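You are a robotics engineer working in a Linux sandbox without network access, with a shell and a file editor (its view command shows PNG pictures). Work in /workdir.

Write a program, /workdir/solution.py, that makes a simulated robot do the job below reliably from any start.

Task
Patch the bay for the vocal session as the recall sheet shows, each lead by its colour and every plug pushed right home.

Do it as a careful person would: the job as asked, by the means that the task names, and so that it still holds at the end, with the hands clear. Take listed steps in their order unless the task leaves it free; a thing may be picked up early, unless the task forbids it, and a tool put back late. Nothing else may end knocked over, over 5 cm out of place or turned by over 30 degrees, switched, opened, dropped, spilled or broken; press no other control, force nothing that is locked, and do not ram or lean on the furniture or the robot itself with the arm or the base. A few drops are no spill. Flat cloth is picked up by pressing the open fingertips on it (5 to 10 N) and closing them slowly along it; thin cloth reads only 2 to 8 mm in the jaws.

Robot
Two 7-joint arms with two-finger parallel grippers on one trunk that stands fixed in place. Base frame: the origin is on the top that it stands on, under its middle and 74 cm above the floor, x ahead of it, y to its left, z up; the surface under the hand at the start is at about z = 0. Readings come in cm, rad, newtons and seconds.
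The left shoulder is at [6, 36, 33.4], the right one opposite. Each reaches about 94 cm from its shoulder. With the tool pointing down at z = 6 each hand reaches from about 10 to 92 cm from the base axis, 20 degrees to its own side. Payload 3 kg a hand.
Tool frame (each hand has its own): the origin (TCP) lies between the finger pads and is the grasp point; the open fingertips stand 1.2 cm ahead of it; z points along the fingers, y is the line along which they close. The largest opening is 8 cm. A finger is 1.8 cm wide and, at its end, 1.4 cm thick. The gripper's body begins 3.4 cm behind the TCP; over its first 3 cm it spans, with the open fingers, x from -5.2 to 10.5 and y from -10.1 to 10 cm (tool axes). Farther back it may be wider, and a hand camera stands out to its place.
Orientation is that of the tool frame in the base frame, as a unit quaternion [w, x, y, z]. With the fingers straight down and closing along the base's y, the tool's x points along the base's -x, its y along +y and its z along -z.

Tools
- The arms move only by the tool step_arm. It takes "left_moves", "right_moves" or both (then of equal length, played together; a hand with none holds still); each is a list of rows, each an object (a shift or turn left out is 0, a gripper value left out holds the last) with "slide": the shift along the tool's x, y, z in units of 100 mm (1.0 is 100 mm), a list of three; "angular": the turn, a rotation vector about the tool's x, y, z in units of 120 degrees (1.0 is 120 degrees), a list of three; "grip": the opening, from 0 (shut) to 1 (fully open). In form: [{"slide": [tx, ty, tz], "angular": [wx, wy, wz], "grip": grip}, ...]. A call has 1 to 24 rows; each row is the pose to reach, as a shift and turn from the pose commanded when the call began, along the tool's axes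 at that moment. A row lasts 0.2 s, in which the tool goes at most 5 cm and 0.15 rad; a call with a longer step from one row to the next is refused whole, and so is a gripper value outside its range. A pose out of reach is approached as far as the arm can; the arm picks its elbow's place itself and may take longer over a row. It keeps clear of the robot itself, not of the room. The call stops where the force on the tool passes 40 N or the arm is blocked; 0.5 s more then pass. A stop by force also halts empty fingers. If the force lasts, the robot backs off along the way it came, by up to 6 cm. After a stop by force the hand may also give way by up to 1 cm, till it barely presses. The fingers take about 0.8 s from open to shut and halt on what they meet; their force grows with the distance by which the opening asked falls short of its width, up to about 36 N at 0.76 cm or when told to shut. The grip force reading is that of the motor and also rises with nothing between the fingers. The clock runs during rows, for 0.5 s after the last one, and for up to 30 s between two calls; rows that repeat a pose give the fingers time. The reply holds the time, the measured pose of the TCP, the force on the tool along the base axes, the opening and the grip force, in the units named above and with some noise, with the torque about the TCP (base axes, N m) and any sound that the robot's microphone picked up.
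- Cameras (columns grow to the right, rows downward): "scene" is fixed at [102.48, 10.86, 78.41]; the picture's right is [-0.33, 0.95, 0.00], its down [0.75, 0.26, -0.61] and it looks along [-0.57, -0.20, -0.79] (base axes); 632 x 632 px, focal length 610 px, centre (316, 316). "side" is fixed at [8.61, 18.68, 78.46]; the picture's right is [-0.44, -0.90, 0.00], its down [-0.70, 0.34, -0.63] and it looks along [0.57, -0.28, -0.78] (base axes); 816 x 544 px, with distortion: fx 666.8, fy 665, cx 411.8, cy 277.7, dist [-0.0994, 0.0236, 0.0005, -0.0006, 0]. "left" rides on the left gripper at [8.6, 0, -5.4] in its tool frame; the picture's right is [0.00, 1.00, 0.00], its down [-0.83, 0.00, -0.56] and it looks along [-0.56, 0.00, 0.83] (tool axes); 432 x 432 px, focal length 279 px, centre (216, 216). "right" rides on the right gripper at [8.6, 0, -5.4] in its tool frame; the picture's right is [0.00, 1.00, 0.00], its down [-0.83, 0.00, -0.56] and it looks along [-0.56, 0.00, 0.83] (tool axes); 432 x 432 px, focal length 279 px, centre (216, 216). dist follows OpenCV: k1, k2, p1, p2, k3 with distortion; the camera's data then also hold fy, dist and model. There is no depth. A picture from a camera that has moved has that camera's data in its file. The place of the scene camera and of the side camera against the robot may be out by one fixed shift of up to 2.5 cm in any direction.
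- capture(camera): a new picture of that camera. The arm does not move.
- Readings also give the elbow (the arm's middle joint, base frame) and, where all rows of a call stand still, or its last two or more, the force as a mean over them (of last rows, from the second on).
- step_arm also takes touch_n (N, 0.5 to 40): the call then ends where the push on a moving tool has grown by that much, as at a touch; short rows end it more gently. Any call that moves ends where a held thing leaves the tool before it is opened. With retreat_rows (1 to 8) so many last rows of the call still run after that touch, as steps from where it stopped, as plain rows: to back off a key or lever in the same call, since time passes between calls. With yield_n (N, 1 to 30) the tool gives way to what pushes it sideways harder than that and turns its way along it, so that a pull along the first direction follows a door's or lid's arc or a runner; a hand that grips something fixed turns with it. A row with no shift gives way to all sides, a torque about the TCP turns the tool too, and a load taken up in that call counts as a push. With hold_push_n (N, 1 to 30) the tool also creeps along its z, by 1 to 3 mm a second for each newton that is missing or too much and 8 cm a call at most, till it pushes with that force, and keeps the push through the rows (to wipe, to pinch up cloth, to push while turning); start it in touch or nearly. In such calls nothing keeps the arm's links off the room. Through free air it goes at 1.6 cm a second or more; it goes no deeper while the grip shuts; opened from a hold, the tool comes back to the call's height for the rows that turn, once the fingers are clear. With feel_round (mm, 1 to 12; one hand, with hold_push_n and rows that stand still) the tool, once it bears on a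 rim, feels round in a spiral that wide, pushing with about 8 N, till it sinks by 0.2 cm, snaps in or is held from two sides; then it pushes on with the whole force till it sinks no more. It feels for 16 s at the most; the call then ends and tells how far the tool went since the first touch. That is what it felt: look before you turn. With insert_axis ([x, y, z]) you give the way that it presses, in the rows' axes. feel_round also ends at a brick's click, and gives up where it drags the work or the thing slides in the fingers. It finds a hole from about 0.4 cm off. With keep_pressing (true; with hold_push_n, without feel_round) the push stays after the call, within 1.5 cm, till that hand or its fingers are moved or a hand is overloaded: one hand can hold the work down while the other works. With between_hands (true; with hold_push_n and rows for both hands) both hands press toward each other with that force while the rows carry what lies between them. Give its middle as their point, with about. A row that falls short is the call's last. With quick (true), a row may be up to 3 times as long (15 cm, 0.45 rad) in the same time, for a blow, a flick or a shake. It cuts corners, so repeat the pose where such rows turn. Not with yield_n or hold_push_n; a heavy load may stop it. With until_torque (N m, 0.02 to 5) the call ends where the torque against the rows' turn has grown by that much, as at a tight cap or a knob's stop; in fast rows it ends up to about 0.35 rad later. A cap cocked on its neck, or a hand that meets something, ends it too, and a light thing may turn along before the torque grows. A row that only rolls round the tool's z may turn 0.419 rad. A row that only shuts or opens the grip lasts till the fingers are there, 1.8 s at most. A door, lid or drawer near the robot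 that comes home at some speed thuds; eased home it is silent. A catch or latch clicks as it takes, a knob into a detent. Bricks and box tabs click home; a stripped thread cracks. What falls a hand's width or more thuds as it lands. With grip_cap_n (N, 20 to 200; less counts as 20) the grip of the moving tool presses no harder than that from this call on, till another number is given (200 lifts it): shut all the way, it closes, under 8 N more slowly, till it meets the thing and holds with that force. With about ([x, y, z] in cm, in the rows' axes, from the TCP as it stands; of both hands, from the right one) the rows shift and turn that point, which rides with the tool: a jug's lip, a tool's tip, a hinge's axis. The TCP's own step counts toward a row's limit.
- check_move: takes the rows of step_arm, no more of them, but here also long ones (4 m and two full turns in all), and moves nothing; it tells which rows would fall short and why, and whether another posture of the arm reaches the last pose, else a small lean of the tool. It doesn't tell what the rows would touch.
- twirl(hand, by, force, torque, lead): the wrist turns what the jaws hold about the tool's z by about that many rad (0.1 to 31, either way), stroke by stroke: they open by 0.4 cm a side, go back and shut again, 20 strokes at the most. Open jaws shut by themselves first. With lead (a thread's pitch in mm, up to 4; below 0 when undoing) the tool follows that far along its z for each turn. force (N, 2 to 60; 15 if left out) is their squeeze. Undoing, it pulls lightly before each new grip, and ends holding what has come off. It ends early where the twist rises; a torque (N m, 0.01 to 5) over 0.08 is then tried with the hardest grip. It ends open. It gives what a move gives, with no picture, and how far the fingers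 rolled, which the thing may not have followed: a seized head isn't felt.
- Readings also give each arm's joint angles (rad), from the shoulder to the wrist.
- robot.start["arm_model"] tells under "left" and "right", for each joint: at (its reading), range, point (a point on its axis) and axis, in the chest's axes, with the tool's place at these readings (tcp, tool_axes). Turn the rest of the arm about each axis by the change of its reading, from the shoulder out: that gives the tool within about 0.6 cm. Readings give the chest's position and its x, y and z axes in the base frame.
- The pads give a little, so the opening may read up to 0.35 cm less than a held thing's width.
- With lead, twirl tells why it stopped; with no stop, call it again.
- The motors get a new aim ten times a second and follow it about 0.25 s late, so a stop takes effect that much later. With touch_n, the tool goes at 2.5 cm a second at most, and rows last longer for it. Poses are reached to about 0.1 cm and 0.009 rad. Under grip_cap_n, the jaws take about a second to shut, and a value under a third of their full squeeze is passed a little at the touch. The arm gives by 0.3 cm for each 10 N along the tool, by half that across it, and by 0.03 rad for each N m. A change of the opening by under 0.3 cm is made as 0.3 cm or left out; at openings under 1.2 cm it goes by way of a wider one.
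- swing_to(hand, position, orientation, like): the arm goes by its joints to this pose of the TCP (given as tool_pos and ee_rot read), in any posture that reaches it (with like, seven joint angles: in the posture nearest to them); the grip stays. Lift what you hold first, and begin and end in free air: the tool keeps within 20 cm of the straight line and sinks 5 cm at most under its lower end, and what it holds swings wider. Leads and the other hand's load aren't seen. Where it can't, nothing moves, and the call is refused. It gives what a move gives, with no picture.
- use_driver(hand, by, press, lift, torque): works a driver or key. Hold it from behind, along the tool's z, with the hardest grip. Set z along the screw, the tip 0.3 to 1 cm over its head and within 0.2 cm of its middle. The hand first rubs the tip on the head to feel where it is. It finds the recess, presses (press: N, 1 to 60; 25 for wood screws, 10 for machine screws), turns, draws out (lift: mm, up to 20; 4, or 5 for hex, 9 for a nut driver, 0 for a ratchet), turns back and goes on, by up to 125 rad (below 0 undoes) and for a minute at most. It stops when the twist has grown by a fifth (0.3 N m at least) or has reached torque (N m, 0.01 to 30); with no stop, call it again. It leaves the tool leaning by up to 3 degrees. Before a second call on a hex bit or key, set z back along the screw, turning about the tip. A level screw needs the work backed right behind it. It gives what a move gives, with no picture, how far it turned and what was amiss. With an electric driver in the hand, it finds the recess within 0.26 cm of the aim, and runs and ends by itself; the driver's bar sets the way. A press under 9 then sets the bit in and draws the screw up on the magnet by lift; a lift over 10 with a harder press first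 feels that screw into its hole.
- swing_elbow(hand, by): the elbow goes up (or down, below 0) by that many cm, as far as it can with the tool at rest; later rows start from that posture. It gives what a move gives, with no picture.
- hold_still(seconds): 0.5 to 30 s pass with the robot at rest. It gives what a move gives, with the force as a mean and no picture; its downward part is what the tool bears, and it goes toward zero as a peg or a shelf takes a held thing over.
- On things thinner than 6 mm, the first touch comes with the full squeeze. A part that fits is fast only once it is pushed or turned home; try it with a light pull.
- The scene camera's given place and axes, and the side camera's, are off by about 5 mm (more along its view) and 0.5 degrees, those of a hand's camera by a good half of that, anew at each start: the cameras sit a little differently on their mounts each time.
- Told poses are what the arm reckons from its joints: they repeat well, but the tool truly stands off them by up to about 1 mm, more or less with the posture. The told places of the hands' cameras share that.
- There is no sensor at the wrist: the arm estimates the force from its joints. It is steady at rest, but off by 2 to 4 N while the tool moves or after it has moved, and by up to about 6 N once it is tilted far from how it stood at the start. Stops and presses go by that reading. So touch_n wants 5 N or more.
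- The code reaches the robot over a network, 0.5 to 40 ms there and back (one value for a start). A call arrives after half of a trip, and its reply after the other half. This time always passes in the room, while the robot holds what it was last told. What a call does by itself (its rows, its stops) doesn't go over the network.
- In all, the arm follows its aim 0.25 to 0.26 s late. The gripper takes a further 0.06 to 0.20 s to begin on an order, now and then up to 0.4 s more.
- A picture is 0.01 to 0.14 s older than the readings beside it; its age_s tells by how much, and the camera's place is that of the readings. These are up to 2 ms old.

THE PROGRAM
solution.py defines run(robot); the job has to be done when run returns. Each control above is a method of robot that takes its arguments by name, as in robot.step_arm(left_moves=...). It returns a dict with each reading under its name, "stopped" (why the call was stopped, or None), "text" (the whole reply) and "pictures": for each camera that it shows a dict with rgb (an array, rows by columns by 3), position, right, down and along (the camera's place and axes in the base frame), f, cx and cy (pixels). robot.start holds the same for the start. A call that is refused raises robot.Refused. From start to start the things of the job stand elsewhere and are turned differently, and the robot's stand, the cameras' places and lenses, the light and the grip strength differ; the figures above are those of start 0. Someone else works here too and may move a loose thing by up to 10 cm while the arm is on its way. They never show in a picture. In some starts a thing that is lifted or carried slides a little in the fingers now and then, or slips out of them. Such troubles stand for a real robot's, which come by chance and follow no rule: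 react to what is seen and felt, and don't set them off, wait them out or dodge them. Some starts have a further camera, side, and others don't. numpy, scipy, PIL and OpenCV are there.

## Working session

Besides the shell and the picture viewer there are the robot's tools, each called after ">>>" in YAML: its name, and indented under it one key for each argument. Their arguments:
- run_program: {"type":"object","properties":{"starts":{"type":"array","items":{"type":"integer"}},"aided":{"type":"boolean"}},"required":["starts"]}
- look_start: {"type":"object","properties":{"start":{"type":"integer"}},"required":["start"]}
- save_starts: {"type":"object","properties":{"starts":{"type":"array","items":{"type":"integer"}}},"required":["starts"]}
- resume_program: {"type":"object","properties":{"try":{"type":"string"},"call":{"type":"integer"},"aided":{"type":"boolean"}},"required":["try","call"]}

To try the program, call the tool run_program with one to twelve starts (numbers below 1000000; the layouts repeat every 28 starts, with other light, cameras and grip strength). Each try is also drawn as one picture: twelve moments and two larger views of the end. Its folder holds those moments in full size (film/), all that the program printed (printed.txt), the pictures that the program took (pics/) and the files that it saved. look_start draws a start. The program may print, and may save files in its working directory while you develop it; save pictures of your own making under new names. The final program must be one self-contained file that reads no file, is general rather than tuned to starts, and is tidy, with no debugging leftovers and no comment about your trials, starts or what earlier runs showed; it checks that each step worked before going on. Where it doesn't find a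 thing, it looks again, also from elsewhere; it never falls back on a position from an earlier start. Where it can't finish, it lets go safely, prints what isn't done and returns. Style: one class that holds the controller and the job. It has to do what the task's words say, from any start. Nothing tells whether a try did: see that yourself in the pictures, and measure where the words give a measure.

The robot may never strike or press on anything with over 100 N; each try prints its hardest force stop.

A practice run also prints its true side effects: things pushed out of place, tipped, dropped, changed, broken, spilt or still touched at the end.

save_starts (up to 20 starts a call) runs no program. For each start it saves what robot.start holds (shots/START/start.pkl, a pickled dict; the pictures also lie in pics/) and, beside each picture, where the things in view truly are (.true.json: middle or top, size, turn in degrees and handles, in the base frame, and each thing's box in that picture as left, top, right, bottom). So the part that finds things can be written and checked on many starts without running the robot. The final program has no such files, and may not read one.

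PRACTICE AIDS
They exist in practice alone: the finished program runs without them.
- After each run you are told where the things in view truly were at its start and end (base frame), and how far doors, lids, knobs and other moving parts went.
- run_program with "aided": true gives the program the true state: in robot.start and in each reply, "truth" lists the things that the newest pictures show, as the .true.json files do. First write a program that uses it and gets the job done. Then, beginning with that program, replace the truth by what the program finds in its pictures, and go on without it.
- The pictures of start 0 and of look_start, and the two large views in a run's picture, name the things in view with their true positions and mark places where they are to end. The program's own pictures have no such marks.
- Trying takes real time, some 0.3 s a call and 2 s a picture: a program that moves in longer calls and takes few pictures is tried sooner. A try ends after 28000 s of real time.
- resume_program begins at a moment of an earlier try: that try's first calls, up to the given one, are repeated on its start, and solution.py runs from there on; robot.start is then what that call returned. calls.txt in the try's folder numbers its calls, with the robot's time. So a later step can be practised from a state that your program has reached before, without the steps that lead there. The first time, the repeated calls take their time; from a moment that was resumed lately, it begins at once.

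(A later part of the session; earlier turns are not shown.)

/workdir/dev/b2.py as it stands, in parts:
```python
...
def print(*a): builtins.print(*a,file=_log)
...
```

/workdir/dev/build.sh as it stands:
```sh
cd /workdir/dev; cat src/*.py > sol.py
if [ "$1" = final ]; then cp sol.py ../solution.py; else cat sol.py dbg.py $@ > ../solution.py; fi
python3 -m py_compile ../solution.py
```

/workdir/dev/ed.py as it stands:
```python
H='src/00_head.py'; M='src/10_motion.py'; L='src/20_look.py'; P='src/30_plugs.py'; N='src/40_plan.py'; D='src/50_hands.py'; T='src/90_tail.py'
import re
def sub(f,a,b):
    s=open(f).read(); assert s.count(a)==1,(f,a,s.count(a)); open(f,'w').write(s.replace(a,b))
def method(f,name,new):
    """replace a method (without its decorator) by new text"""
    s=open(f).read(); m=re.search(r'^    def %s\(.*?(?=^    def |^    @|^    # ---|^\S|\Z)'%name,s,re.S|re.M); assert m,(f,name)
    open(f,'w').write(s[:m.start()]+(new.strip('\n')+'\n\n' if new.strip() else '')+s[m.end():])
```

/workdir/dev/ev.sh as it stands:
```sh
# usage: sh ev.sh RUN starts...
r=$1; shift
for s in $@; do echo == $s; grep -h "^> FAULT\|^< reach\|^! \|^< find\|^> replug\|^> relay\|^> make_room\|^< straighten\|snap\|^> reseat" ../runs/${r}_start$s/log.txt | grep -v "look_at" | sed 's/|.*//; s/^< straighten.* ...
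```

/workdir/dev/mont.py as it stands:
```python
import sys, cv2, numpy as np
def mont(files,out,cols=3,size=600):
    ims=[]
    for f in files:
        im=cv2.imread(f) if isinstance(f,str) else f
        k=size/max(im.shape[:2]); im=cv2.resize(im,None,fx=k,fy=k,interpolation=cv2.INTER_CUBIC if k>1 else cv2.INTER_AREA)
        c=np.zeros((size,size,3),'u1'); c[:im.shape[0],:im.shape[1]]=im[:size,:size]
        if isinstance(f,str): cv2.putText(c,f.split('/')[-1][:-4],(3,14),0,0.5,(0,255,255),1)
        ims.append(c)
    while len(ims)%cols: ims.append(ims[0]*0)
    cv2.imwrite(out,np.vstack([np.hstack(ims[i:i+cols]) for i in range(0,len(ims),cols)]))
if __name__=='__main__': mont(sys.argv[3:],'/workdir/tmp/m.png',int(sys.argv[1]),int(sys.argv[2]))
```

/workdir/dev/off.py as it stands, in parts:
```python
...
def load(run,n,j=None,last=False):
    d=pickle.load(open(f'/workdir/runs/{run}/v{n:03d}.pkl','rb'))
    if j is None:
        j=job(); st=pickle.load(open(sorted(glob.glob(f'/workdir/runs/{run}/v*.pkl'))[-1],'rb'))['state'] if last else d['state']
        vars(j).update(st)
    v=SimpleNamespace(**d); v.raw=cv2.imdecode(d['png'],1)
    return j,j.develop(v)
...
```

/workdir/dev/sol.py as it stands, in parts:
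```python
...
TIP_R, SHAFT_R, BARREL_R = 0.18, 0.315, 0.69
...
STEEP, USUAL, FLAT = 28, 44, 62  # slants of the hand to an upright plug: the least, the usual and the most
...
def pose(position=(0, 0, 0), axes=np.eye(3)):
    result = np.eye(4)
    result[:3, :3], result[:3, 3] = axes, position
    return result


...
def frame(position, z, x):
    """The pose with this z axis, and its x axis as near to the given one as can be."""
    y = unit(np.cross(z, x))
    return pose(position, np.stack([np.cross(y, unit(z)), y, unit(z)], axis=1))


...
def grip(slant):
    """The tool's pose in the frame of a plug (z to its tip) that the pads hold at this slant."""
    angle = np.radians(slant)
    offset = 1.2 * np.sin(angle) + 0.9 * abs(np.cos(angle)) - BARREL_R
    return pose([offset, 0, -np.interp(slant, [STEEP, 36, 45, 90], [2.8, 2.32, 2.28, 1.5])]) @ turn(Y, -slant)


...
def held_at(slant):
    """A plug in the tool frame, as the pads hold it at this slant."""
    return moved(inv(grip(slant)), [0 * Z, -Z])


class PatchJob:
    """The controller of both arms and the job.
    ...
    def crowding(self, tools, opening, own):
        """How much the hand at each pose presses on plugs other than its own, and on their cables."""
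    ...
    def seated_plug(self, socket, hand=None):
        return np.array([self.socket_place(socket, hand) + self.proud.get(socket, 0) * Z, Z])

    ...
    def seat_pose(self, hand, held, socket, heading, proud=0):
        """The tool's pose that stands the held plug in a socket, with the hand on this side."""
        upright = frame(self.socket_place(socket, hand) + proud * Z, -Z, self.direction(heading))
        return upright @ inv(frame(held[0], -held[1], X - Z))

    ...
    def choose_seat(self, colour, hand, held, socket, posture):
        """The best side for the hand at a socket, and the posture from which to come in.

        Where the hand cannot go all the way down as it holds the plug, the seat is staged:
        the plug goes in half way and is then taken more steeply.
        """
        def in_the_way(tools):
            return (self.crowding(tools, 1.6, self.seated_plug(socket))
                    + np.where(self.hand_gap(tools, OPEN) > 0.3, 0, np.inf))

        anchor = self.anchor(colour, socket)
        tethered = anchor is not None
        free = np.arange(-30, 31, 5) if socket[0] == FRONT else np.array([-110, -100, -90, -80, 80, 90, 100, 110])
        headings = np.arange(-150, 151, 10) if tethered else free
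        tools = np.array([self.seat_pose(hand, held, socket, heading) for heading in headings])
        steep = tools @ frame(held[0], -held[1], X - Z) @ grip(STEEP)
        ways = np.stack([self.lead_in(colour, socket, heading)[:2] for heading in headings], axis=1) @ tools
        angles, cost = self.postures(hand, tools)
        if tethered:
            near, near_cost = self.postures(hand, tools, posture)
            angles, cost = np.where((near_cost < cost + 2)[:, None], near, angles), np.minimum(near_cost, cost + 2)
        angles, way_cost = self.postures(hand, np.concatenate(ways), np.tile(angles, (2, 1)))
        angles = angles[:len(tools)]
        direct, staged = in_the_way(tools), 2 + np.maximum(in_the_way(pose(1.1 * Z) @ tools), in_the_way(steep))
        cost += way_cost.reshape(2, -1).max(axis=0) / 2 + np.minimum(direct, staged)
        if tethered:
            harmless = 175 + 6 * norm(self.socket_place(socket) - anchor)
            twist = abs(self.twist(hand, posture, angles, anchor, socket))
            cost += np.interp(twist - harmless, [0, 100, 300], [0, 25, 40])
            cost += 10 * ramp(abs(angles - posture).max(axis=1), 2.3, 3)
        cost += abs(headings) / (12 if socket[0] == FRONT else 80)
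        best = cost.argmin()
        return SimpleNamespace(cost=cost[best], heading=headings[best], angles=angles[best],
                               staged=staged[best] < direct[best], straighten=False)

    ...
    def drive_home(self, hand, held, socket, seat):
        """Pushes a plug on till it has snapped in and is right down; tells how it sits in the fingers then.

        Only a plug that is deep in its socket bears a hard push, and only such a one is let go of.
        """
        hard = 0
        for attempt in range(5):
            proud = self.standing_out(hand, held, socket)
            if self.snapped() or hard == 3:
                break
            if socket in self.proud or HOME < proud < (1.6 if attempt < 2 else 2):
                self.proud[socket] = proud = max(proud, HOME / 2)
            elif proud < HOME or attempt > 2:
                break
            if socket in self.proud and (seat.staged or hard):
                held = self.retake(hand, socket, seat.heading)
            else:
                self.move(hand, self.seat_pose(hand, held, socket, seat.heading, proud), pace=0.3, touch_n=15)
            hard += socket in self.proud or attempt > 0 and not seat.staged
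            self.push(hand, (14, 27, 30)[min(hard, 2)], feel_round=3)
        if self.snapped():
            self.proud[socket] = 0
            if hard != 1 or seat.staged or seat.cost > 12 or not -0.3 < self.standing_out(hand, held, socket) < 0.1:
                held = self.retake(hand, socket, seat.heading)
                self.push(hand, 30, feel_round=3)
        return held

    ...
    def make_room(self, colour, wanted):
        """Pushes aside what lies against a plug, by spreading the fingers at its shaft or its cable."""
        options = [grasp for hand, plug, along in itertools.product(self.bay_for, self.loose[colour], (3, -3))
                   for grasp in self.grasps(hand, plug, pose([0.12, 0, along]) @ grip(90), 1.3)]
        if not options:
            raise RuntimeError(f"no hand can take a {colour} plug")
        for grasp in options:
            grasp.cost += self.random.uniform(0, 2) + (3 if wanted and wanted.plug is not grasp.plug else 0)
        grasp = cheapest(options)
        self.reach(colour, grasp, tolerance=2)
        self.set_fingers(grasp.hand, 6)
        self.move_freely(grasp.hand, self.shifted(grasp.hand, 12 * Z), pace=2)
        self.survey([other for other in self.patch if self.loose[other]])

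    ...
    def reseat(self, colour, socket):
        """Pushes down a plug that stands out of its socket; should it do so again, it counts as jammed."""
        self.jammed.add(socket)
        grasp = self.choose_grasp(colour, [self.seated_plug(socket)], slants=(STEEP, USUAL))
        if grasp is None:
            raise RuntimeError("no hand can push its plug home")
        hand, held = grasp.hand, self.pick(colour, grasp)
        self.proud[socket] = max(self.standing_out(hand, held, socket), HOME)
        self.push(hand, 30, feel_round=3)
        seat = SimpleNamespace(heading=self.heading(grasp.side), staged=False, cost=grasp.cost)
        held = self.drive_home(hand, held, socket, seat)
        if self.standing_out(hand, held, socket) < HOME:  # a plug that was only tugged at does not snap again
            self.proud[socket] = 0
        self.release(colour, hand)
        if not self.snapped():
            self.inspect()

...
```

```bash
cd /workdir/dev; cat off.py | head -40; cat > q.py <<'E'
from off import *
import sol
p='/workdir/runs/033_start215/'
fs=sorted(glob.glob(p+'s*.pkl'))
j=sol.PatchJob.__new__(sol.PatchJob); j.__dict__.update(pickle.load(open(fs[-1],'rb')))
j.loose={c:[] for c in sol.HUES}
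order=[('y1',(0,2),90),('y2',(1,2),0),('r1',(0,1),-90),('r2',(1,0),0),('p1',(1,1),0),('p2',(0,3),30),('o1',(1,6),0),('o2',(0,4),30),('w1',(1,5),0),('w2',(0,7),60),('g1',(1,3),0),('g2',(0,0),-120)]
j.proud={}
for n,s,h in order:
    out=[]
    for held in (sol.held_at(44),sol.held_at(48),np.array([[1.28,0,2.2],[-np.sin(np.radians(48)),0,-np.cos(np.radians(48))]])):
        t=np.array([j.seat_pose('left',held,s,hh) for hh in (h-10,h,h+10)])
        out.append(j.crowding(t,1.6,j.seated_plug(s)).round(1))
    t=np.array([j.seat_pose('left',sol.held_at(28),s,hh) for hh in (h-10,h,h+10)])
    print(n,*out,'steep',j.crowding(t,2,j.seated_plug(s)).round(1)); j.proud[s]=0
E
python3 q.py
```

```text
import pickle, glob, time, sys
from sol import *
from mont import mont
np.set_printoptions(precision=2, suppress=True, linewidth=200)
def job(start=0):
    o=pickle.load(open(f'/workdir/shots/{start%28}/start.pkl','rb'))
    return PatchJob(SimpleNamespace(start=o,Refused=KeyError))
def load(run,n,j=None,last=False):
    d=pickle.load(open(f'/workdir/runs/{run}/v{n:03d}.pkl','rb'))
    if j is None:
        j=job(); st=pickle.load(open(sorted(glob.glob(f'/workdir/runs/{run}/v*.pkl'))[-1],'rb'))['state'] if last else d['state']
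        vars(j).update(st)
    v=SimpleNamespace(**d); v.raw=cv2.imdecode(d['png'],1)
    return j,j.develop(v)
def show(v,plugs=(),k=2,gain=None,img=None):
    im=v.raw[:,:,::-1] if img is None else cv2.cvtColor((np.clip(img,0,1)*255).astype('u1'),cv2.COLOR_GRAY2BGR)
    im=cv2.resize(im,None,fx=k,fy=k,interpolation=cv2.INTER_CUBIC)
    if gain: im=cv2.convertScaleAbs(im,alpha=gain)
    for p in plugs:
        for uv in project(v,outline(np.array(p)[None],v.camera[:3,3])[0][0]): cv2.circle(im,tuple(int(x) for x in (uv+.5)*k),1,(255,0,255),-1)
    cv2.putText(im,'v%d %s'%(v.n,v.name),(3,22),0,.8,(0,255,255),2)
    return im
def truth(v,colour):
    return [t for t in v.truth or [] if t['name']==colour+' jack plug']
if __name__=='__main__':
    run=sys.argv[1]; ims=[]
    for a in sys.argv[4:]:
        lo,hi=(a.split('-')+[a])[:2]
        for n in range(int(lo),int(hi)+1):
            v=load(run,n)[1]; ims.append(show(v,gain=min(1.6,150/np.median(v.raw))))
    mont(ims,'/workdir/tmp/m.png',int(sys.argv[2]),int(sys.argv[3]))
y1 [0. 0. 0.] [0. 0. 0.] [0. 0. 0.] steep [0. 0. 0.]
y2 [0. 0. 0.] [0. 0. 0.] [0. 0. 0.] steep [0. 0. 0.]
r1 [0. 0. 0.] [0. 0. 0.] [0. 0. 0.] steep [0. 0. 0.]
r2 [0.  0.  0.1] [0. 0. 0.] [0. 0. 0.] steep [0.  0.  1.1]
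p1 [8.4 4.  8.9] [8.1 3.5 8.6] [6.7 3.1 7. ] steep [14.3 10.4 14.5]
p2 [5.1 1.9 0.2] [4.8 1.6 0. ] [4.2 1.4 0. ] steep [9.2 3.7 1.4]
o1 [0. 0. 0.] [0. 0. 0.] [0. 0. 0.] steep [0. 0. 0.]
o2 [8.2 4.1 3.4] [12.   5.1  4.4] [10.2  4.9  3.7] steep [7.  2.3 1.1]
w1 [2.3 2.1 7.3] [2.1 1.8 6.9] [1.7 1.6 5.6] steep [ 5.6  5.3 11.2]
w2 [0. 0. 0.] [0. 0. 0.] [0. 0. 0.] steep [0. 0. 0.]
g1 [7.5 1.8 2.1] [6.8 1.5 1.8] [5.4 1.4 1.5] steep [13.8  4.9  6.2]
g2 [0. 0. 0.] [0. 0. 0.] [0. 0. 0.] steep [0. 0. 0.]
```

```bash
cd /workdir/dev; md5sum ../solution.py; grep -n "cramped" src/*.py; cat > e.py <<'E'
from ed import *
sub(N,'''        Where the hand cannot go all the way down as it holds the plug, the seat is staged:
        the plug goes in half way and is then taken more steeply.
''','''        A seat is cramped if a steeper hold has more room. Where the hand cannot go all the way down as
        it holds the plug, the seat is also staged: the plug goes in half way and is then taken anew.
''')
sub(N,'''        steep = tools @ frame(held[0], -held[1], X - Z) @ grip(STEEP)
''','''        steep = in_the_way(tools @ frame(held[0], -held[1], X - Z) @ grip(STEEP))
''')
sub(N,'''in_the_way(pose(1.1 * Z) @ tools), in_the_way(steep))''','''in_the_way(pose(1.1 * Z) @ tools), steep)''')
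sub(N,'''        return SimpleNamespace(cost=cost[best], heading=headings[best], angles=angles[best],
                               staged=staged[best] < direct[best], straighten=False)''','''        return SimpleNamespace(cost=cost[best], heading=headings[best], angles=angles[best], straighten=False,
                               cramped=steep[best] + 1 < direct[best], staged=staged[best] < direct[best])''')
sub(D,'''if hard != 1 or seat.staged or seat.cost > 12 or''','''if hard != 1 or seat.cramped or seat.cost > 12 or''')
sub(T,'''staged=False, cost=grasp.cost)''','''cramped=False, staged=False, cost=grasp.cost)''')
E
python3 e.py; grep -n "cramped" src/*.py | cut -c1-170; sh build.sh; awk 'length>120' sol.py
```

```text
41d39dc630dbcdef9d2dd6e548b41695  ../solution.py
src/40_plan.py:36:        A seat is cramped if a steeper hold has more room. Where the hand cannot go all the way down as
src/40_plan.py:66:                               cramped=steep[best] + 1 < direct[best], staged=staged[best] < direct[best])
src/50_hands.py:212:            if hard != 1 or seat.cramped or seat.cost > 12 or not -0.3 < self.standing_out(hand, held, socket) < 0.1:
src/90_tail.py:45:        seat = SimpleNamespace(heading=self.heading(grasp.side), cramped=False, staged=False, cost=grasp.cost)
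```

>>> run_program:
  starts: [292,293,294,295,296,297,298,299,300,301,302,303]
  aided: true

```text
start 292: the program ran to its end; ended at 1112 s after 561 calls; force stops 0; side effects: none; picture: runs/035_start292/film.png
truly, at the start (base frame, cm): green jack lead middle [55.7, 0.7, 0.4]; green jack plug middle [58.9, -8.7, 0.7], turned -173.0 degrees; green jack plug middle [54.9, -9.2, 0.7], turned -173.0 degrees; red jack lead middle [39.4, 1.5, 0.4]; red jack plug middle [39.4, -8.4, 0.7], turned 169.0 degrees; red jack plug middle [35.5, -7.7, 0.7], turned 167.0 degrees; yellow jack lead middle [78.5, -3.9, 0.4]; yellow jack plug middle [77.6, -13.8, 0.7], turned 163.0 degrees; yellow jack plug middle [73.7, -12.7, 0.7], turned 163.0 degrees; purple jack lead middle [32.2, -3.1, 0.4]; purple jack plug middle [30.0, -12.8, 0.7], turned 156.0 degrees; purple jack plug middle [26.3, -11.2, 0.7], turned 156.0 degrees; orange jack lead middle [47.8, -0.5, 0.4]; orange jack plug middle [49.6, -10.3, 0.7], turned 179.0 degrees; orange jack plug middle [45.6, -10.3, 0.7], turned 179.0 degrees; white jack lead middle [69.4, 2.5, 0.4]
truly, at the end (base frame, cm): green jack lead middle [57.7, -23.4, 13.4]; green jack plug middle [62.9, -23.1, 5.4], turned -126.0 degrees; green jack plug middle [53.6, -18.9, 5.4], turned -1.0 degrees; red jack lead middle [61.0, -20.7, 15.1]; red jack plug middle [62.9, -18.9, 5.4], turned -94.0 degrees; red jack plug middle [59.8, -23.1, 5.4], turned -97.0 degrees; yellow jack lead middle [56.0, -21.1, 15.2]; yellow jack plug middle [56.7, -18.9, 5.4], turned -61.0 degrees; yellow jack plug middle [56.7, -23.1, 5.4], turned -71.0 degrees; purple jack lead middle [57.3, -24.2, 13.8]; purple jack plug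 middle [53.6, -23.1, 5.4], turned 24.0 degrees; purple jack plug middle [59.7, -18.9, 5.4], turned -1.0 degrees; orange jack lead middle [46.0, -25.4, 10.6]; orange jack plug middle [44.2, -18.9, 5.4], turned 0.0 degrees; orange jack plug middle [50.4, -23.1, 5.4], turned 23.0 degrees; white jack lead middle [45.4, -23.1, 14.4]
Done: the bay is patched as the recall sheet shows.

start 293: the program ran to its end; ended at 1248 s after 615 calls; force stops 0; side effects: none; picture: runs/035_start293/film.png
truly, at the start (base frame, cm): green jack lead middle [63.4, 2.3, 0.6]; green jack plug middle [59.5, -6.5, 0.7], turned 146.0 degrees; green jack plug middle [58.0, -5.8, 0.7], turned 156.0 degrees; red jack lead middle [36.1, 3.8, 0.4]; red jack plug middle [39.8, -5.3, 0.7], turned -169.0 degrees; red jack plug middle [36.9, -6.0, 0.7], turned -164.0 degrees; yellow jack lead middle [83.0, 1.7, 0.4]; yellow jack plug middle [78.9, -7.4, 0.7], turned 144.0 degrees; yellow jack plug middle [75.6, -5.0, 0.7], turned 144.0 degrees; purple jack lead middle [32.5, -6.3, 0.4]; purple jack plug middle [34.2, -16.2, 0.7], turned 179.0 degrees; purple jack plug middle [30.2, -16.0, 0.7], turned 178.0 degrees; orange jack lead middle [44.7, 0.1, 0.4]; orange jack plug middle [48.2, -9.3, 0.7], turned -171.0 degrees; orange jack plug middle [44.3, -9.9, 0.7], turned -171.0 degrees; white jack lead middle [67.6, 0.4, 0.5]
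truly, at the end (base frame, cm): green jack lead middle [57.7, -22.7, 13.8]; green jack plug middle [62.8, -23.1, 5.4], turned 75.0 degrees; green jack plug middle [53.6, -18.9, 5.4], turned 78.0 degrees; red jack lead middle [58.2, -19.4, 13.5]; red jack plug middle [62.8, -18.9, 5.4], turned -76.0 degrees; red jack plug middle [59.8, -23.1, 5.4], turned -84.0 degrees; yellow jack lead middle [54.6, -22.0, 14.7]; yellow jack plug middle [56.6, -18.9, 5.4], turned -74.0 degrees; yellow jack plug middle [56.7, -23.1, 5.4], turned -86.0 degrees; purple jack lead middle [57.5, -25.1, 12.6]; purple jack plug middle [53.5, -23.1, 5.4], turned 25.0 degrees; purple jack plug middle [59.7, -18.9, 5.4], turned 1.0 degrees; orange jack lead middle [46.0, -25.4, 10.2]; orange jack plug middle [44.2, -18.9, 5.4], turned -2.0 degrees; orange jack plug middle [50.5, -23.1, 5.4], turned 24.0 degrees; white jack lead middle [45.8, -23.2, 14.3]
Done: the bay is patched as the recall sheet shows.

start 294: the program ran to its end; ended at 1106 s after 560 calls; force stops 0; side effects: none; picture: runs/035_start294/film.png
truly, at the start (base frame, cm): green jack lead middle [56.5, 2.5, 0.4]; green jack plug middle [57.5, -7.4, 0.7], turned 174.0 degrees; green jack plug middle [53.5, -7.0, 0.7], turned 174.0 degrees; red jack lead middle [35.5, 1.8, 0.4]; red jack plug middle [40.3, -7.0, 0.7], turned -163.0 degrees; red jack plug middle [36.4, -8.1, 0.7], turned -163.0 degrees; yellow jack lead middle [70.1, -1.0, 0.4]; yellow jack plug middle [76.0, -9.0, 0.7], turned -155.0 degrees; yellow jack plug middle [72.4, -10.8, 0.7], turned -155.0 degrees; purple jack lead middle [25.1, 4.4, 0.4]; purple jack plug middle [30.7, -3.9, 0.7], turned -157.0 degrees; purple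 jack plug middle [27.0, -5.5, 0.7], turned -157.0 degrees; orange jack lead middle [47.0, 4.8, 0.4]; orange jack plug middle [49.7, -4.9, 0.7], turned -176.0 degrees; orange jack plug middle [45.7, -5.2, 0.7], turned -176.0 degrees; white jack lead middle [63.7, 2.7, 0.4]
truly, at the end (base frame, cm): green jack lead middle [57.8, -23.3, 13.4]; green jack plug middle [62.9, -23.1, 5.4], turned -125.0 degrees; green jack plug middle [53.6, -18.9, 5.4], turned 4.0 degrees; red jack lead middle [60.7, -20.6, 15.1]; red jack plug middle [62.9, -18.9, 5.4], turned -89.0 degrees; red jack plug middle [59.8, -23.1, 5.4], turned -87.0 degrees; yellow jack lead middle [56.0, -21.0, 15.2]; yellow jack plug middle [56.7, -18.9, 5.4], turned -77.0 degrees; yellow jack plug middle [56.7, -23.1, 5.4], turned -79.0 degrees; purple jack lead middle [57.3, -24.0, 13.9]; purple jack plug middle [53.5, -23.1, 5.4], turned 26.0 degrees; purple jack plug middle [59.8, -18.9, 5.4], turned -12.0 degrees; orange jack lead middle [46.1, -25.4, 10.5]; orange jack plug middle [44.2, -18.9, 5.4], turned -1.0 degrees; orange jack plug middle [50.4, -23.1, 5.4], turned 24.0 degrees; white jack lead middle [45.5, -23.2, 14.4]
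Done: the bay is patched as the recall sheet shows.

start 295: the program ran to its end; ended at 1045 s after 536 calls; force stops 0; side effects: none; picture: runs/035_start295/film.png
truly, at the start (base frame, cm): green jack lead middle [54.7, 4.4, 0.4]; green jack plug middle [59.3, -4.5, 0.7], turned -164.0 degrees; green jack plug middle [55.4, -5.6, 0.7], turned -164.0 degrees; red jack lead middle [39.4, 1.4, 0.4]; red jack plug middle [41.4, -8.3, 0.7], turned -180.0 degrees; red jack plug middle [37.4, -8.3, 0.7], turned -180.0 degrees; yellow jack lead middle [73.6, -3.2, 0.4]; yellow jack plug middle [78.2, -12.1, 0.7], turned -164.0 degrees; yellow jack plug middle [74.3, -13.2, 0.7], turned -164.0 degrees; purple jack lead middle [26.8, 5.1, 0.4]; purple jack plug middle [31.3, -3.8, 0.7], turned -165.0 degrees; purple jack plug middle [27.4, -4.9, 0.7], turned -165.0 degrees; orange jack lead middle [46.8, 4.9, 0.4]; orange jack plug middle [50.3, -4.5, 0.7], turned -171.0 degrees; orange jack plug middle [46.3, -5.1, 0.7], turned -171.0 degrees; white jack lead middle [67.4, 6.6, 0.4]
truly, at the end (base frame, cm): green jack lead middle [57.7, -23.3, 13.5]; green jack plug middle [62.8, -23.1, 5.4], turned -115.0 degrees; green jack plug middle [53.6, -18.9, 5.4], turned -2.0 degrees; red jack lead middle [61.0, -20.6, 15.1]; red jack plug middle [62.9, -18.9, 5.4], turned -83.0 degrees; red jack plug middle [59.8, -23.1, 5.4], turned -89.0 degrees; yellow jack lead middle [55.9, -21.0, 15.2]; yellow jack plug middle [56.7, -18.9, 5.4], turned -75.0 degrees; yellow jack plug middle [56.7, -23.1, 5.4], turned -78.0 degrees; purple jack lead middle [57.6, -24.1, 13.8]; purple jack plug middle [53.5, -23.1, 5.4], turned 35.0 degrees; purple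 jack plug middle [59.7, -18.9, 5.4], turned 5.0 degrees; orange jack lead middle [46.0, -25.4, 11.0]; orange jack plug middle [44.3, -18.9, 5.4], turned 0.0 degrees; orange jack plug middle [50.4, -23.1, 5.4], turned 22.0 degrees; white jack lead middle [45.2, -23.2, 14.4]
Done: the bay is patched as the recall sheet shows.

start 296: the program ran to its end; ended at 1524 s after 706 calls; force stops 1, the hardest at 40 N; side effects: none; picture: runs/035_start296/film.png
truly, at the start (base frame, cm): green jack lead middle [57.6, 2.7, 0.4]; green jack plug middle [58.3, -7.2, 0.7], turned 172.0 degrees; green jack plug middle [54.3, -6.7, 0.7], turned 172.0 degrees; red jack lead middle [33.4, -11.4, 0.4]; red jack plug middle [30.0, -20.7, 0.7], turned 148.0 degrees; red jack plug middle [26.5, -18.7, 0.7], turned 149.0 degrees; yellow jack lead middle [79.5, -9.2, 0.4]; yellow jack plug middle [81.2, -19.0, 0.7], turned 178.0 degrees; yellow jack plug middle [77.2, -18.9, 0.7], turned 178.0 degrees; purple jack lead middle [38.7, -2.7, 0.4]; purple jack plug middle [36.9, -12.5, 0.7], turned 158.0 degrees; purple jack plug middle [33.1, -11.0, 0.7], turned 158.0 degrees; orange jack lead middle [48.7, 3.7, 0.4]; orange jack plug middle [49.2, -6.2, 0.7], turned 172.0 degrees; orange jack plug middle [45.3, -5.7, 0.7], turned 172.0 degrees; white jack lead middle [64.1, 5.8, 0.4]
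truly, at the end (base frame, cm): green jack lead middle [57.3, -22.8, 14.1]; green jack plug middle [62.9, -23.1, 5.4], turned -125.0 degrees; green jack plug middle [53.6, -18.9, 5.4], turned 3.0 degrees; red jack lead middle [60.2, -20.4, 15.0]; red jack plug middle [62.9, -18.9, 5.4], turned -82.0 degrees; red jack plug middle [59.8, -23.1, 5.4], turned -114.0 degrees; yellow jack lead middle [57.3, -21.4, 15.1]; yellow jack plug middle [56.7, -18.9, 5.4], turned -75.0 degrees; yellow jack plug middle [56.7, -23.1, 5.4], turned -81.0 degrees; purple jack lead middle [56.5, -21.2, 15.0]; purple jack plug middle [59.7, -18.9, 5.4], turned 179.0 degrees; purple jack plug middle [53.5, -23.1, 5.4], turned -142.0 degrees; orange jack lead middle [45.7, -22.3, 9.3]; orange jack plug middle [50.4, -23.1, 5.4], turned 152.0 degrees; orange jack plug middle [44.3, -18.9, 5.4], turned 3.0 degrees; white jack lead middle [45.5, -23.2, 14.4]
Setback: no plug is in the fingers
Done: the bay is patched as the recall sheet shows.

start 297: the program ran to its end; ended at 1062 s after 550 calls; force stops 0; side effects: none; picture: runs/035_start297/film.png
truly, at the start (base frame, cm): green jack lead middle [58.6, 3.4, 0.4]; green jack plug middle [60.2, -6.5, 0.7], turned 178.0 degrees; green jack plug middle [56.2, -6.3, 0.7], turned 178.0 degrees; red jack lead middle [38.9, 2.5, 0.4]; red jack plug middle [41.7, -7.1, 0.7], turned -175.0 degrees; red jack plug middle [37.7, -7.4, 0.7], turned -175.0 degrees; yellow jack lead middle [73.8, -8.1, 0.4]; yellow jack plug middle [79.9, -16.0, 0.7], turned -154.0 degrees; yellow jack plug middle [76.3, -17.8, 0.7], turned -154.0 degrees; purple jack lead middle [30.9, -5.1, 0.4]; purple jack plug middle [29.5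, -15.0, 0.7], turned 160.0 degrees; purple jack plug middle [25.7, -13.7, 0.7], turned 161.0 degrees; orange jack lead middle [45.4, 3.4, 0.4]; orange jack plug middle [50.2, -5.4, 0.7], turned -163.0 degrees; orange jack plug middle [46.4, -6.6, 0.7], turned -163.0 degrees; white jack lead middle [66.2, 5.1, 0.4]
truly, at the end (base frame, cm): green jack lead middle [57.7, -23.3, 13.5]; green jack plug middle [62.8, -23.1, 5.4], turned -127.0 degrees; green jack plug middle [53.6, -18.9, 5.4], turned 0.0 degrees; red jack lead middle [60.9, -20.7, 15.1]; red jack plug middle [62.9, -18.9, 5.4], turned -82.0 degrees; red jack plug middle [59.8, -23.1, 5.4], turned -88.0 degrees; yellow jack lead middle [55.9, -21.0, 15.2]; yellow jack plug middle [56.7, -18.9, 5.4], turned -72.0 degrees; yellow jack plug middle [56.7, -23.1, 5.4], turned -79.0 degrees; purple jack lead middle [57.3, -24.0, 13.9]; purple jack plug middle [53.5, -23.1, 5.4], turned 30.0 degrees; purple jack plug middle [59.7, -18.9, 5.4], turned 0.0 degrees; orange jack lead middle [46.3, -25.5, 9.9]; orange jack plug middle [44.3, -18.9, 5.4], turned 5.0 degrees; orange jack plug middle [50.4, -23.1, 5.4], turned 32.0 degrees; white jack lead middle [45.3, -23.2, 14.4]
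Done: the bay is patched as the recall sheet shows.

start 298: the program ran to its end; ended at 1140 s after 546 calls; force stops 0; side effects: none; picture: runs/035_start298/film.png
truly, at the start (base frame, cm): green jack lead middle [60.1, 2.7, 0.4]; green jack plug middle [57.9, -7.0, 0.7], turned 156.0 degrees; green jack plug middle [54.3, -5.4, 0.7], turned 156.0 degrees; red jack lead middle [37.8, -0.5, 0.4]; red jack plug middle [41.1, -9.9, 0.7], turned -173.0 degrees; red jack plug middle [37.1, -10.4, 0.7], turned -173.0 degrees; yellow jack lead middle [79.8, -8.3, 0.4]; yellow jack plug middle [81.8, -18.1, 0.7], turned -180.0 degrees; yellow jack plug middle [77.8, -18.1, 0.7], turned -180.0 degrees; purple jack lead middle [23.2, -4.2, 0.4]; purple jack plug middle [30.5, -11.0, 0.7], turned -144.0 degrees; purple jack plug middle [27.3, -13.3, 0.7], turned -144.0 degrees; orange jack lead middle [45.6, 1.2, 0.4]; orange jack plug middle [48.8, -8.3, 0.7], turned -173.0 degrees; orange jack plug middle [44.8, -8.8, 0.7], turned -173.0 degrees; white jack lead middle [66.4, 4.8, 0.4]
truly, at the end (base frame, cm): green jack lead middle [57.8, -23.4, 13.4]; green jack plug middle [62.9, -23.1, 5.4], turned -102.0 degrees; green jack plug middle [53.6, -18.9, 5.4], turned 7.0 degrees; red jack lead middle [60.9, -20.8, 15.1]; red jack plug middle [62.9, -18.9, 5.4], turned -86.0 degrees; red jack plug middle [59.8, -23.1, 5.4], turned -89.0 degrees; yellow jack lead middle [55.8, -21.0, 15.2]; yellow jack plug middle [56.7, -18.9, 5.4], turned -63.0 degrees; yellow jack plug middle [56.7, -23.1, 5.4], turned -70.0 degrees; purple jack lead middle [57.1, -24.0, 14.0]; purple jack plug middle [53.5, -23.1, 5.4], turned 9.0 degrees;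 purple jack plug middle [59.8, -18.9, 5.4], turned -15.0 degrees; orange jack lead middle [46.3, -25.4, 9.7]; orange jack plug middle [44.2, -18.9, 5.4], turned 4.0 degrees; orange jack plug middle [50.4, -23.1, 5.4], turned 36.0 degrees; white jack lead middle [45.5, -23.2, 14.4]
Done: the bay is patched as the recall sheet shows.

start 299: the program ran to its end; ended at 1098 s after 567 calls; force stops 0; side effects: none; picture: runs/035_start299/film.png
truly, at the start (base frame, cm): green jack lead middle [57.3, 3.3, 0.4]; green jack plug middle [59.3, -6.5, 0.7], turned -180.0 degrees; green jack plug middle [55.3, -6.5, 0.7], turned -180.0 degrees; red jack lead middle [38.0, 3.6, 0.4]; red jack plug middle [39.7, -6.3, 0.7], turned 178.0 degrees; red jack plug middle [35.7, -6.2, 0.7], turned 178.0 degrees; yellow jack lead middle [77.1, -4.5, 0.4]; yellow jack plug middle [76.4, -14.5, 0.7], turned 165.0 degrees; yellow jack plug middle [72.6, -13.4, 0.7], turned 165.0 degrees; purple jack lead middle [27.5, 8.2, 0.3]; purple jack plug middle [31.2, -1.0, 0.7], turned -169.0 degrees; purple jack plug middle [27.3, -1.8, 0.7], turned -169.0 degrees; orange jack lead middle [49.2, 5.3, 0.4]; orange jack plug middle [49.5, -4.7, 0.7], turned 170.0 degrees; orange jack plug middle [45.6, -4.0, 0.7], turned 170.0 degrees; white jack lead middle [67.7, 5.9, 0.4]
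truly, at the end (base frame, cm): green jack lead middle [57.8, -23.4, 13.4]; green jack plug middle [62.9, -23.1, 5.4], turned -127.0 degrees; green jack plug middle [53.6, -18.9, 5.4], turned 4.0 degrees; red jack lead middle [61.0, -20.7, 15.1]; red jack plug middle [62.9, -18.9, 5.4], turned -86.0 degrees; red jack plug middle [59.8, -23.1, 5.4], turned -93.0 degrees; yellow jack lead middle [56.0, -21.0, 15.2]; yellow jack plug middle [56.7, -18.9, 5.4], turned -58.0 degrees; yellow jack plug middle [56.7, -23.1, 5.4], turned -72.0 degrees; purple jack lead middle [57.4, -24.2, 13.7]; purple jack plug middle [53.6, -23.1, 5.4], turned 39.0 degrees; purple jack plug middle [59.7, -18.9, 5.4], turned 6.0 degrees; orange jack lead middle [46.0, -25.4, 11.2]; orange jack plug middle [44.3, -18.9, 5.4], turned -2.0 degrees; orange jack plug middle [50.4, -23.1, 5.4], turned 24.0 degrees; white jack lead middle [45.3, -23.2, 14.4]
Done: the bay is patched as the recall sheet shows.

start 300: the program ran to its end; ended at 1200 s after 584 calls; force stops 0; side effects: none; picture: runs/035_start300/film.png
truly, at the start (base frame, cm): green jack lead middle [55.1, 4.4, 0.4]; green jack plug middle [59.4, -4.6, 0.7], turned -165.0 degrees; green jack plug middle [55.5, -5.6, 0.7], turned -167.0 degrees; red jack lead middle [40.2, -0.3, 0.4]; red jack plug middle [40.3, -10.3, 0.7], turned 169.0 degrees; red jack plug middle [36.4, -9.5, 0.7], turned 169.0 degrees; yellow jack lead middle [76.2, 0.8, 0.4]; yellow jack plug middle [76.9, -9.1, 0.7], turned 172.0 degrees; yellow jack plug middle [72.9, -8.6, 0.7], turned 172.0 degrees; purple jack lead middle [24.2, -0.4, 0.4]; purple jack plug middle [29.4, -9.0, 0.7], turned -160.0 degrees; purple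 jack plug middle [25.6, -10.3, 0.7], turned -160.0 degrees; orange jack lead middle [49.9, 5.1, 0.6]; orange jack plug middle [47.4, -4.4, 0.7], turned 155.0 degrees; orange jack plug middle [45.0, -3.5, 0.7], turned 161.0 degrees; white jack lead middle [64.4, 0.5, 0.4]
truly, at the end (base frame, cm): green jack lead middle [57.8, -23.1, 13.6]; green jack plug middle [62.9, -23.1, 5.4], turned -133.0 degrees; green jack plug middle [53.6, -18.9, 5.4], turned -1.0 degrees; red jack lead middle [60.7, -20.5, 15.1]; red jack plug middle [62.9, -18.9, 5.4], turned -90.0 degrees; red jack plug middle [59.8, -23.1, 5.4], turned -93.0 degrees; yellow jack lead middle [56.0, -21.0, 15.2]; yellow jack plug middle [56.7, -18.9, 5.4], turned -65.0 degrees; yellow jack plug middle [56.7, -23.1, 5.4], turned -71.0 degrees; purple jack lead middle [57.2, -23.8, 14.1]; purple jack plug middle [53.5, -23.1, 5.4], turned 35.0 degrees; purple jack plug middle [59.8, -18.9, 5.4], turned -10.0 degrees; orange jack lead middle [46.1, -25.4, 10.0]; orange jack plug middle [44.2, -18.9, 5.4], turned -9.0 degrees; orange jack plug middle [50.5, -23.1, 5.4], turned 29.0 degrees; white jack lead middle [45.5, -23.1, 14.4]
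Done: the bay is patched as the recall sheet shows.

start 301: the program ran to its end; ended at 1144 s after 581 calls; force stops 0; side effects: none; picture: runs/035_start301/film.png
truly, at the start (base frame, cm): green jack lead middle [56.8, -4.1, 0.4]; green jack plug middle [58.5, -14.0, 0.7], turned 172.0 degrees; green jack plug middle [54.6, -13.5, 0.7], turned 172.0 degrees; red jack lead middle [33.5, -13.7, 0.4]; red jack plug middle [33.1, -22.4, 0.7], turned -176.0 degrees; red jack plug middle [29.1, -22.7, 0.7], turned -176.0 degrees; yellow jack lead middle [74.4, -13.8, 0.4]; yellow jack plug middle [80.0, -22.1, 0.7], turned -157.0 degrees; yellow jack plug middle [76.3, -23.7, 0.7], turned -157.0 degrees; purple jack lead middle [30.8, 0.1, 0.3]; purple jack plug middle [33.1, -9.6, 0.8], turned -178.0 degrees; purple jack plug middle [29.1, -9.8, 0.7], turned -178.0 degrees; orange jack lead middle [47.1, -0.4, 0.4]; orange jack plug middle [48.0, -10.4, 0.7], turned 174.0 degrees; orange jack plug middle [44.0, -9.9, 0.7], turned 174.0 degrees; white jack lead middle [54.4, 5.2, 0.4]
truly, at the end (base frame, cm): green jack lead middle [57.7, -28.1, 13.5]; green jack plug middle [62.9, -28.1, 5.4], turned -136.0 degrees; green jack plug middle [53.5, -23.9, 5.4], turned -1.0 degrees; red jack lead middle [57.8, -24.6, 9.4]; red jack plug middle [62.8, -23.9, 5.4], turned -63.0 degrees; red jack plug middle [59.8, -28.1, 5.4], turned -77.0 degrees; yellow jack lead middle [55.9, -26.2, 15.2]; yellow jack plug middle [56.7, -23.9, 5.4], turned -68.0 degrees; yellow jack plug middle [56.7, -28.1, 5.4], turned -84.0 degrees; purple jack lead middle [58.3, -29.3, 13.3]; purple jack plug middle [53.5, -28.1, 5.4], turned 34.0 degrees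; purple jack plug middle [59.8, -23.9, 5.4], turned 3.0 degrees; orange jack lead middle [46.3, -30.5, 9.7]; orange jack plug middle [44.2, -23.9, 5.4], turned 2.0 degrees; orange jack plug middle [50.5, -28.1, 5.4], turned 30.0 degrees; white jack lead middle [45.6, -28.5, 14.1]
Done: the bay is patched as the recall sheet shows.

start 302: the program ran to its end; ended at 1221 s after 603 calls; force stops 1, the hardest at 40 N; side effects: none; picture: runs/035_start302/film.png
truly, at the start (base frame, cm): green jack lead middle [56.0, 0.5, 0.4]; green jack plug middle [57.7, -9.3, 0.7], turned 178.0 degrees; green jack plug middle [53.7, -9.2, 0.7], turned 178.0 degrees; red jack lead middle [33.9, -10.7, 0.4]; red jack plug middle [32.6, -20.6, 0.7], turned 161.0 degrees; red jack plug middle [28.8, -19.3, 0.7], turned 161.0 degrees; yellow jack lead middle [77.4, 3.6, 0.4]; yellow jack plug middle [79.9, -6.1, 0.7], turned -177.0 degrees; yellow jack plug middle [75.9, -6.3, 0.7], turned -177.0 degrees; purple jack lead middle [34.6, 1.8, 0.4]; purple jack plug middle [31.5, -7.7, 0.7], turned 150.0 degrees; purple jack plug middle [28.0, -5.8, 0.7], turned 150.0 degrees; orange jack lead middle [46.2, 1.4, 0.4]; orange jack plug middle [49.7, -8.0, 0.7], turned -171.0 degrees; orange jack plug middle [45.8, -8.6, 0.7], turned -171.0 degrees; white jack lead middle [68.1, 6.2, 0.4]
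truly, at the end (base frame, cm): green jack lead middle [57.9, -23.2, 13.5]; green jack plug middle [62.9, -23.1, 5.4], turned -124.0 degrees; green jack plug middle [53.6, -18.9, 5.4], turned 5.0 degrees; red jack lead middle [61.3, -20.6, 15.2]; red jack plug middle [62.9, -18.9, 5.4], turned -98.0 degrees; red jack plug middle [59.8, -23.1, 5.4], turned -98.0 degrees; yellow jack lead middle [59.3, -24.9, 8.6]; yellow jack plug middle [56.6, -23.1, 5.4], turned 37.0 degrees; yellow jack plug middle [56.7, -18.9, 5.4], turned -4.0 degrees; purple jack lead middle [57.7, -24.1, 13.8]; purple jack plug middle [53.5, -23.1, 5.4], turned 44.0 degrees; purple jack plug middle [59.8, -18.9, 5.4], turned -1.0 degrees; orange jack lead middle [46.0, -25.4, 10.1]; orange jack plug middle [44.2, -18.9, 5.4], turned 0.0 degrees; orange jack plug middle [50.4, -23.1, 5.4], turned 28.0 degrees; white jack lead middle [45.5, -22.9, 14.5]
Done: the bay is patched as the recall sheet shows.

start 303: the program ran to its end; ended at 1136 s after 583 calls; force stops 0; side effects: none; picture: runs/035_start303/film.png
truly, at the start (base frame, cm): green jack lead middle [54.7, 4.7, 0.4]; green jack plug middle [59.0, -4.3, 0.7], turned -166.0 degrees; green jack plug middle [55.2, -5.3, 0.7], turned -166.0 degrees; red jack lead middle [39.3, 7.0, 0.4]; red jack plug middle [41.9, -2.6, 0.7], turned -176.0 degrees; red jack plug middle [37.9, -2.9, 0.7], turned -176.0 degrees; yellow jack lead middle [68.7, -8.2, 1.3]; yellow jack plug middle [74.2, -16.2, 0.7], turned -155.0 degrees; yellow jack plug middle [70.6, -17.9, 0.7], turned -155.0 degrees; purple jack lead middle [29.2, -6.9, 0.4]; purple jack plug middle [30.4, -16.8, 0.7], turned 176.0 degrees; purple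 jack plug middle [26.4, -16.5, 0.7], turned 176.0 degrees; orange jack lead middle [45.4, 1.5, 0.4]; orange jack plug middle [49.9, -7.4, 0.7], turned -165.0 degrees; orange jack plug middle [46.0, -8.4, 0.7], turned -165.0 degrees; white jack lead middle [70.0, 3.2, 0.4]
truly, at the end (base frame, cm): green jack lead middle [57.8, -23.4, 13.3]; green jack plug middle [62.9, -23.1, 5.4], turned -114.0 degrees; green jack plug middle [53.6, -18.9, 5.4], turned 8.0 degrees; red jack lead middle [61.2, -20.8, 15.1]; red jack plug middle [62.9, -18.9, 5.4], turned -85.0 degrees; red jack plug middle [59.8, -23.1, 5.4], turned -91.0 degrees; yellow jack lead middle [55.6, -20.4, 10.9]; yellow jack plug middle [56.7, -18.9, 5.4], turned -22.0 degrees; yellow jack plug middle [56.6, -23.1, 5.4], turned -78.0 degrees; purple jack lead middle [57.7, -24.3, 13.6]; purple jack plug middle [53.5, -23.1, 5.4], turned 36.0 degrees; purple jack plug middle [59.7, -18.9, 5.4], turned 3.0 degrees; orange jack lead middle [46.0, -25.4, 10.6]; orange jack plug middle [44.2, -18.9, 5.4], turned 0.0 degrees; orange jack plug middle [50.4, -23.1, 5.4], turned 24.0 degrees; white jack lead middle [45.4, -22.5, 14.6]
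Done: the bay is patched as the recall sheet shows.
```

```bash
cd /workdir/dev; for s in 296 302; do echo == $s; grep -n -B4 -A2 "FORCE" ../runs/035_start$s/log.txt | sed 's/|.*//' | cut -c1-170; done; sh ev.sh 035 296 | cut -c1-330 | head -24; for d in ../runs/035_*; do awk -v d=$(basename $d) '/^> advance/{c=$3; n[c]++; s=0} c=="orange" && n[c]==2 && s && /^ \*/{print d,$5,$6,$7,$8,$9} c=="orange" && n[c]==2 && /snap/{s=1}' $d/log.txt; done
```

```text
== 296
1011-   view v66 right
1012-   confirm v66 moved [[-0.03,0.17,-0.0],[-0.02,-0.0,0.0]]
1013-   #387 st r (52.87,-4.88,4.14) F2 w5.53   
1014-   #388 st r (52.93,-5.29,1.25) F6 w5.49   
1015: * #389 st r (52.93,-5.26,1.26) F3 w3.25 FORCE at 40 N   
1016-   #390 st r (52.81,-4.87,5.23) F1 w3.25   
1017-   #391 st r (52.81,-4.87,5.23) F1 w0.00   
== 302
129-   view v15 right
130-   confirm v15 moved [[-0.09,0.05,0.0],[-0.0,-0.0,0.0]]
131-   #57 st r (75.86,-4.53,4.15) F4 w1.97   
132-   #58 st r (75.88,-5.05,1.28) F4 w1.97   
133: * #59 st r (75.87,-5.05,1.28) F3 w1.24 FORCE at 40 N   
134-   #60 st r (75.86,-5.08,6.24) F3 w1.35   
135-   #61 st r (75.87,-5.04,12.52) F3 w1.35   
== 296

find ([[81.1,-19.3,0.6],[0.0,1.0,0.0]],[[77.1,-19.2,0.6],[0.0,1.0,0.0]]) TRUE 81.2,-19.0,0.7/90 77.2,-18.9,0.7/90 | relay yellow #49 v15 | reach G(r s90 c5/0 side[0.0,0.0,1.0]) 
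find ([[79.7,-8.4,0.6],[-0.6,0.8,0.0]],[[75.6,-10.9,0.6],[-0.5,0.8,0.0]]) TRUE 79.5,-8.3,0.7/90 75.4,-10.7,0.7/90 | reach G(r s44 c5/0 side[0.0,0.0,1.0]) (0, 2) |  snap 
find ([[55.6,-14.6,3.0],[-0.0,-0.0,0.9]]) TRUE 55.6,-14.7,3.4/7 | reach G(l s44 c3/0 side[-0.0,1.0,0.1]) (1, 2) |  snap 
find ([[29.7,-20.9,0.6],[0.5,0.8,0.0]],[[26.3,-18.9,0.6],[0.5,0.8,-0.0]]) TRUE 30.0,-20.7,0.7/90 26.5,-18.7,0.7/90 | reach G(r s51 c7/0 side[0.0,0.0,1.0]) (0, 1) |  snap 
find ([[60.5,-14.7,2.8],[-0.3,-0.0,0.9]]) TRUE 60.4,-14.8,3.2/19 | reach G(l s44 c4/0 side[-0.0,1.0,0.0]) (1, 0) |  snap 
find ([[30.5,-7.9,1.0],[-0.7,0.7,-0.0]],[[28.3,-9.5,0.6],[-0.2,0.9,0.0]]) TRUE 30.3,-7.7,0.9/95 28.2,-9.2,0.7/87 | make_room purple #230 v41 | reach G(l s90 o1.3 c1/0 side[-0.0,0.0,1.0]) 
find ([[30.5,-7.8,1.0],[-0.7,0.7,-0.0]],[[27.5,-9.7,0.6],[-0.1,0.9,0.0]]) TRUE 30.3,-7.7,0.9/94 27.4,-9.4,0.7/88 | relay purple #258 v47 | reach G(l s90 o3.8 c38/0 side[0.0,0.0,1.0]) 
find ([[36.3,-9.3,0.6],[0.0,1.0,0.0]],[[29.4,-7.6,0.6],[0.3,0.9,0.0]]) TRUE 29.6,-7.3,0.7/90 36.3,-8.9,0.7/90 | reach G(l s44 c11/0 side[0.0,0.0,1.0]) (1, 1) |  snap 
find ([[55.7,-13.5,2.6],[-0.3,-0.4,0.8]]) TRUE 55.6,-13.8,2.8/35 | reach G(l s44 c6/0 side[-0.2,0.9,0.4]) (0, 3) |  snap 
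find ([[48.2,-6.3,0.6],[-0.0,1.0,0.0]],[[49.5,-6.6,0.6],[0.1,0.9,0.0]]) TRUE 49.5,-6.2,0.7/90 48.1,-5.9,0.7/90 | make_room orange #358 v62 | reach G(l s90 o1.3 c6/3 side[0.0,0.0,1.0]) 
find ([[48.1,-7.3,0.6],[-0.2,0.9,0.0]],[[53.2,-6.4,0.6],[-0.2,0.9,0.0]]) TRUE 53.1,-6.1,0.7/90 48.1,-7.0,0.7/90 | relay orange #379 v66 | reach G(r s90 o5.6 c27/3 side[0.0,0.0,1.0])  | relay: no plug is in the fingers
find ([[48.1,-6.2,0.6],[0.3,0.9,-0.0]],[[51.4,-7.0,0.6],[0.3,0.9,0.0]]) TRUE 51.6,-6.8,0.7/90 48.2,-5.9,0.7/90 | make_room orange #412 v72 | reach G(r s90 o1.3 c5/0 side[0.0,0.0,1.0]) 
find ([[48.1,-6.2,0.6],[0.3,0.9,-0.0]],[[52.5,-7.5,0.6],[0.2,0.9,0.0]]) TRUE 52.6,-7.2,0.7/90 48.2,-5.9,0.7/90 | reach G(r s44 c42/0 side[0.0,0.0,1.0]) (1, 6) |  snap 
find ([[40.2,-13.5,2.5],[-0.3,-0.4,0.8]]) TRUE 40.1,-13.8,2.9/35 | reach G(r s44 c28/0 side[-0.2,0.9,0.4]) (0, 4) |  snap 
find ([[67.8,-3.8,0.6],[-0.1,0.9,0.0]],[[63.9,-4.5,0.6],[-0.1,0.9,0.0]]) TRUE  | reach G(l s44 c13/0 side[0.0,0.0,1.0]) (1, 5) |  snap 
find ([[43.4,-13.4,2.6],[-0.3,-0.4,0.8]]) TRUE  | reach G(l s44 c4/0 side[-0.2,0.9,0.4]) (0, 7) |  snap 
find ([[58.1,-7.2,0.6],[0.2,0.9,0.0]],[[54.4,-6.3,0.6],[0.2,0.9,0.0]]) TRUE 58.2,-6.9,0.7/90 54.5,-6.0,0.7/90 | reach G(l s44 c8/0 side[0.0,0.0,1.0]) (1, 3) |  snap 
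find ([[49.6,-13.3,2.5],[-0.3,-0.5,0.7]]) TRUE 49.5,-13.5,2.8/38 | reach G(r s44 c4/0 side[-0.2,0.9,0.5]) (0, 0) |  snap 
035_start292 (50.10,-22.55,7.89) F3 w1.29 sank (-0.04,0.01,-0.05)
035_start293 (50.10,-22.53,7.91) F1 w1.30 sank (0.02,0.06,-0.16)
035_start294 (50.15,-22.50,7.93) F1 w1.29 sank (-0.02,0.01,-0.05)
035_start295 (50.08,-22.61,7.46) F3 w1.30 sank (-0.04,-0.03,-0.46)
035_start297 (50.06,-22.50,7.99) F2 w1.22 sank (-0.08,0.03,-0.02)
035_start298 (50.04,-22.54,7.49) F2 w1.30 sank (-0.01,0.00,-0.43)
035_start299 (50.18,-22.53,7.98) F2 w1.30 sank (-0.07,0.00,-0.12)
035_start301 (50.10,-27.58,7.39) F4 w1.28 sank (0.02,0.03,-0.61)
035_start302 (50.10,-22.49,7.95) F5 w1.24 sank (-0.11,-0.01,-0.06)
035_start303 (50.06,-22.68,7.83) F5 w1.30 sank (-0.02,0.04,-0.06)
```

```bash
cd /workdir/dev; cat > e.py <<'E'
from ed import *
sub(H,'''    offset = 1.2 * np.sin(angle) + 0.9 * abs(np.cos(angle)) - BARREL_R
''','''    offset = max(1.2 * np.sin(angle) + 0.9 * abs(np.cos(angle)), 1.35) - BARREL_R  # the fingertips clear the table
''')
sub(D,'''pose([0.12, 0, along]) @ grip(90)''','''pose(along * Z) @ grip(90)''')
E
python3 e.py; sh build.sh final; awk 'length>120' sol.py; cp ../solution.py ../tmp/final036.py; md5sum ../solution.py
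```

```text
41a6a334b1024be1a2db63144e39fbff  ../solution.py
```

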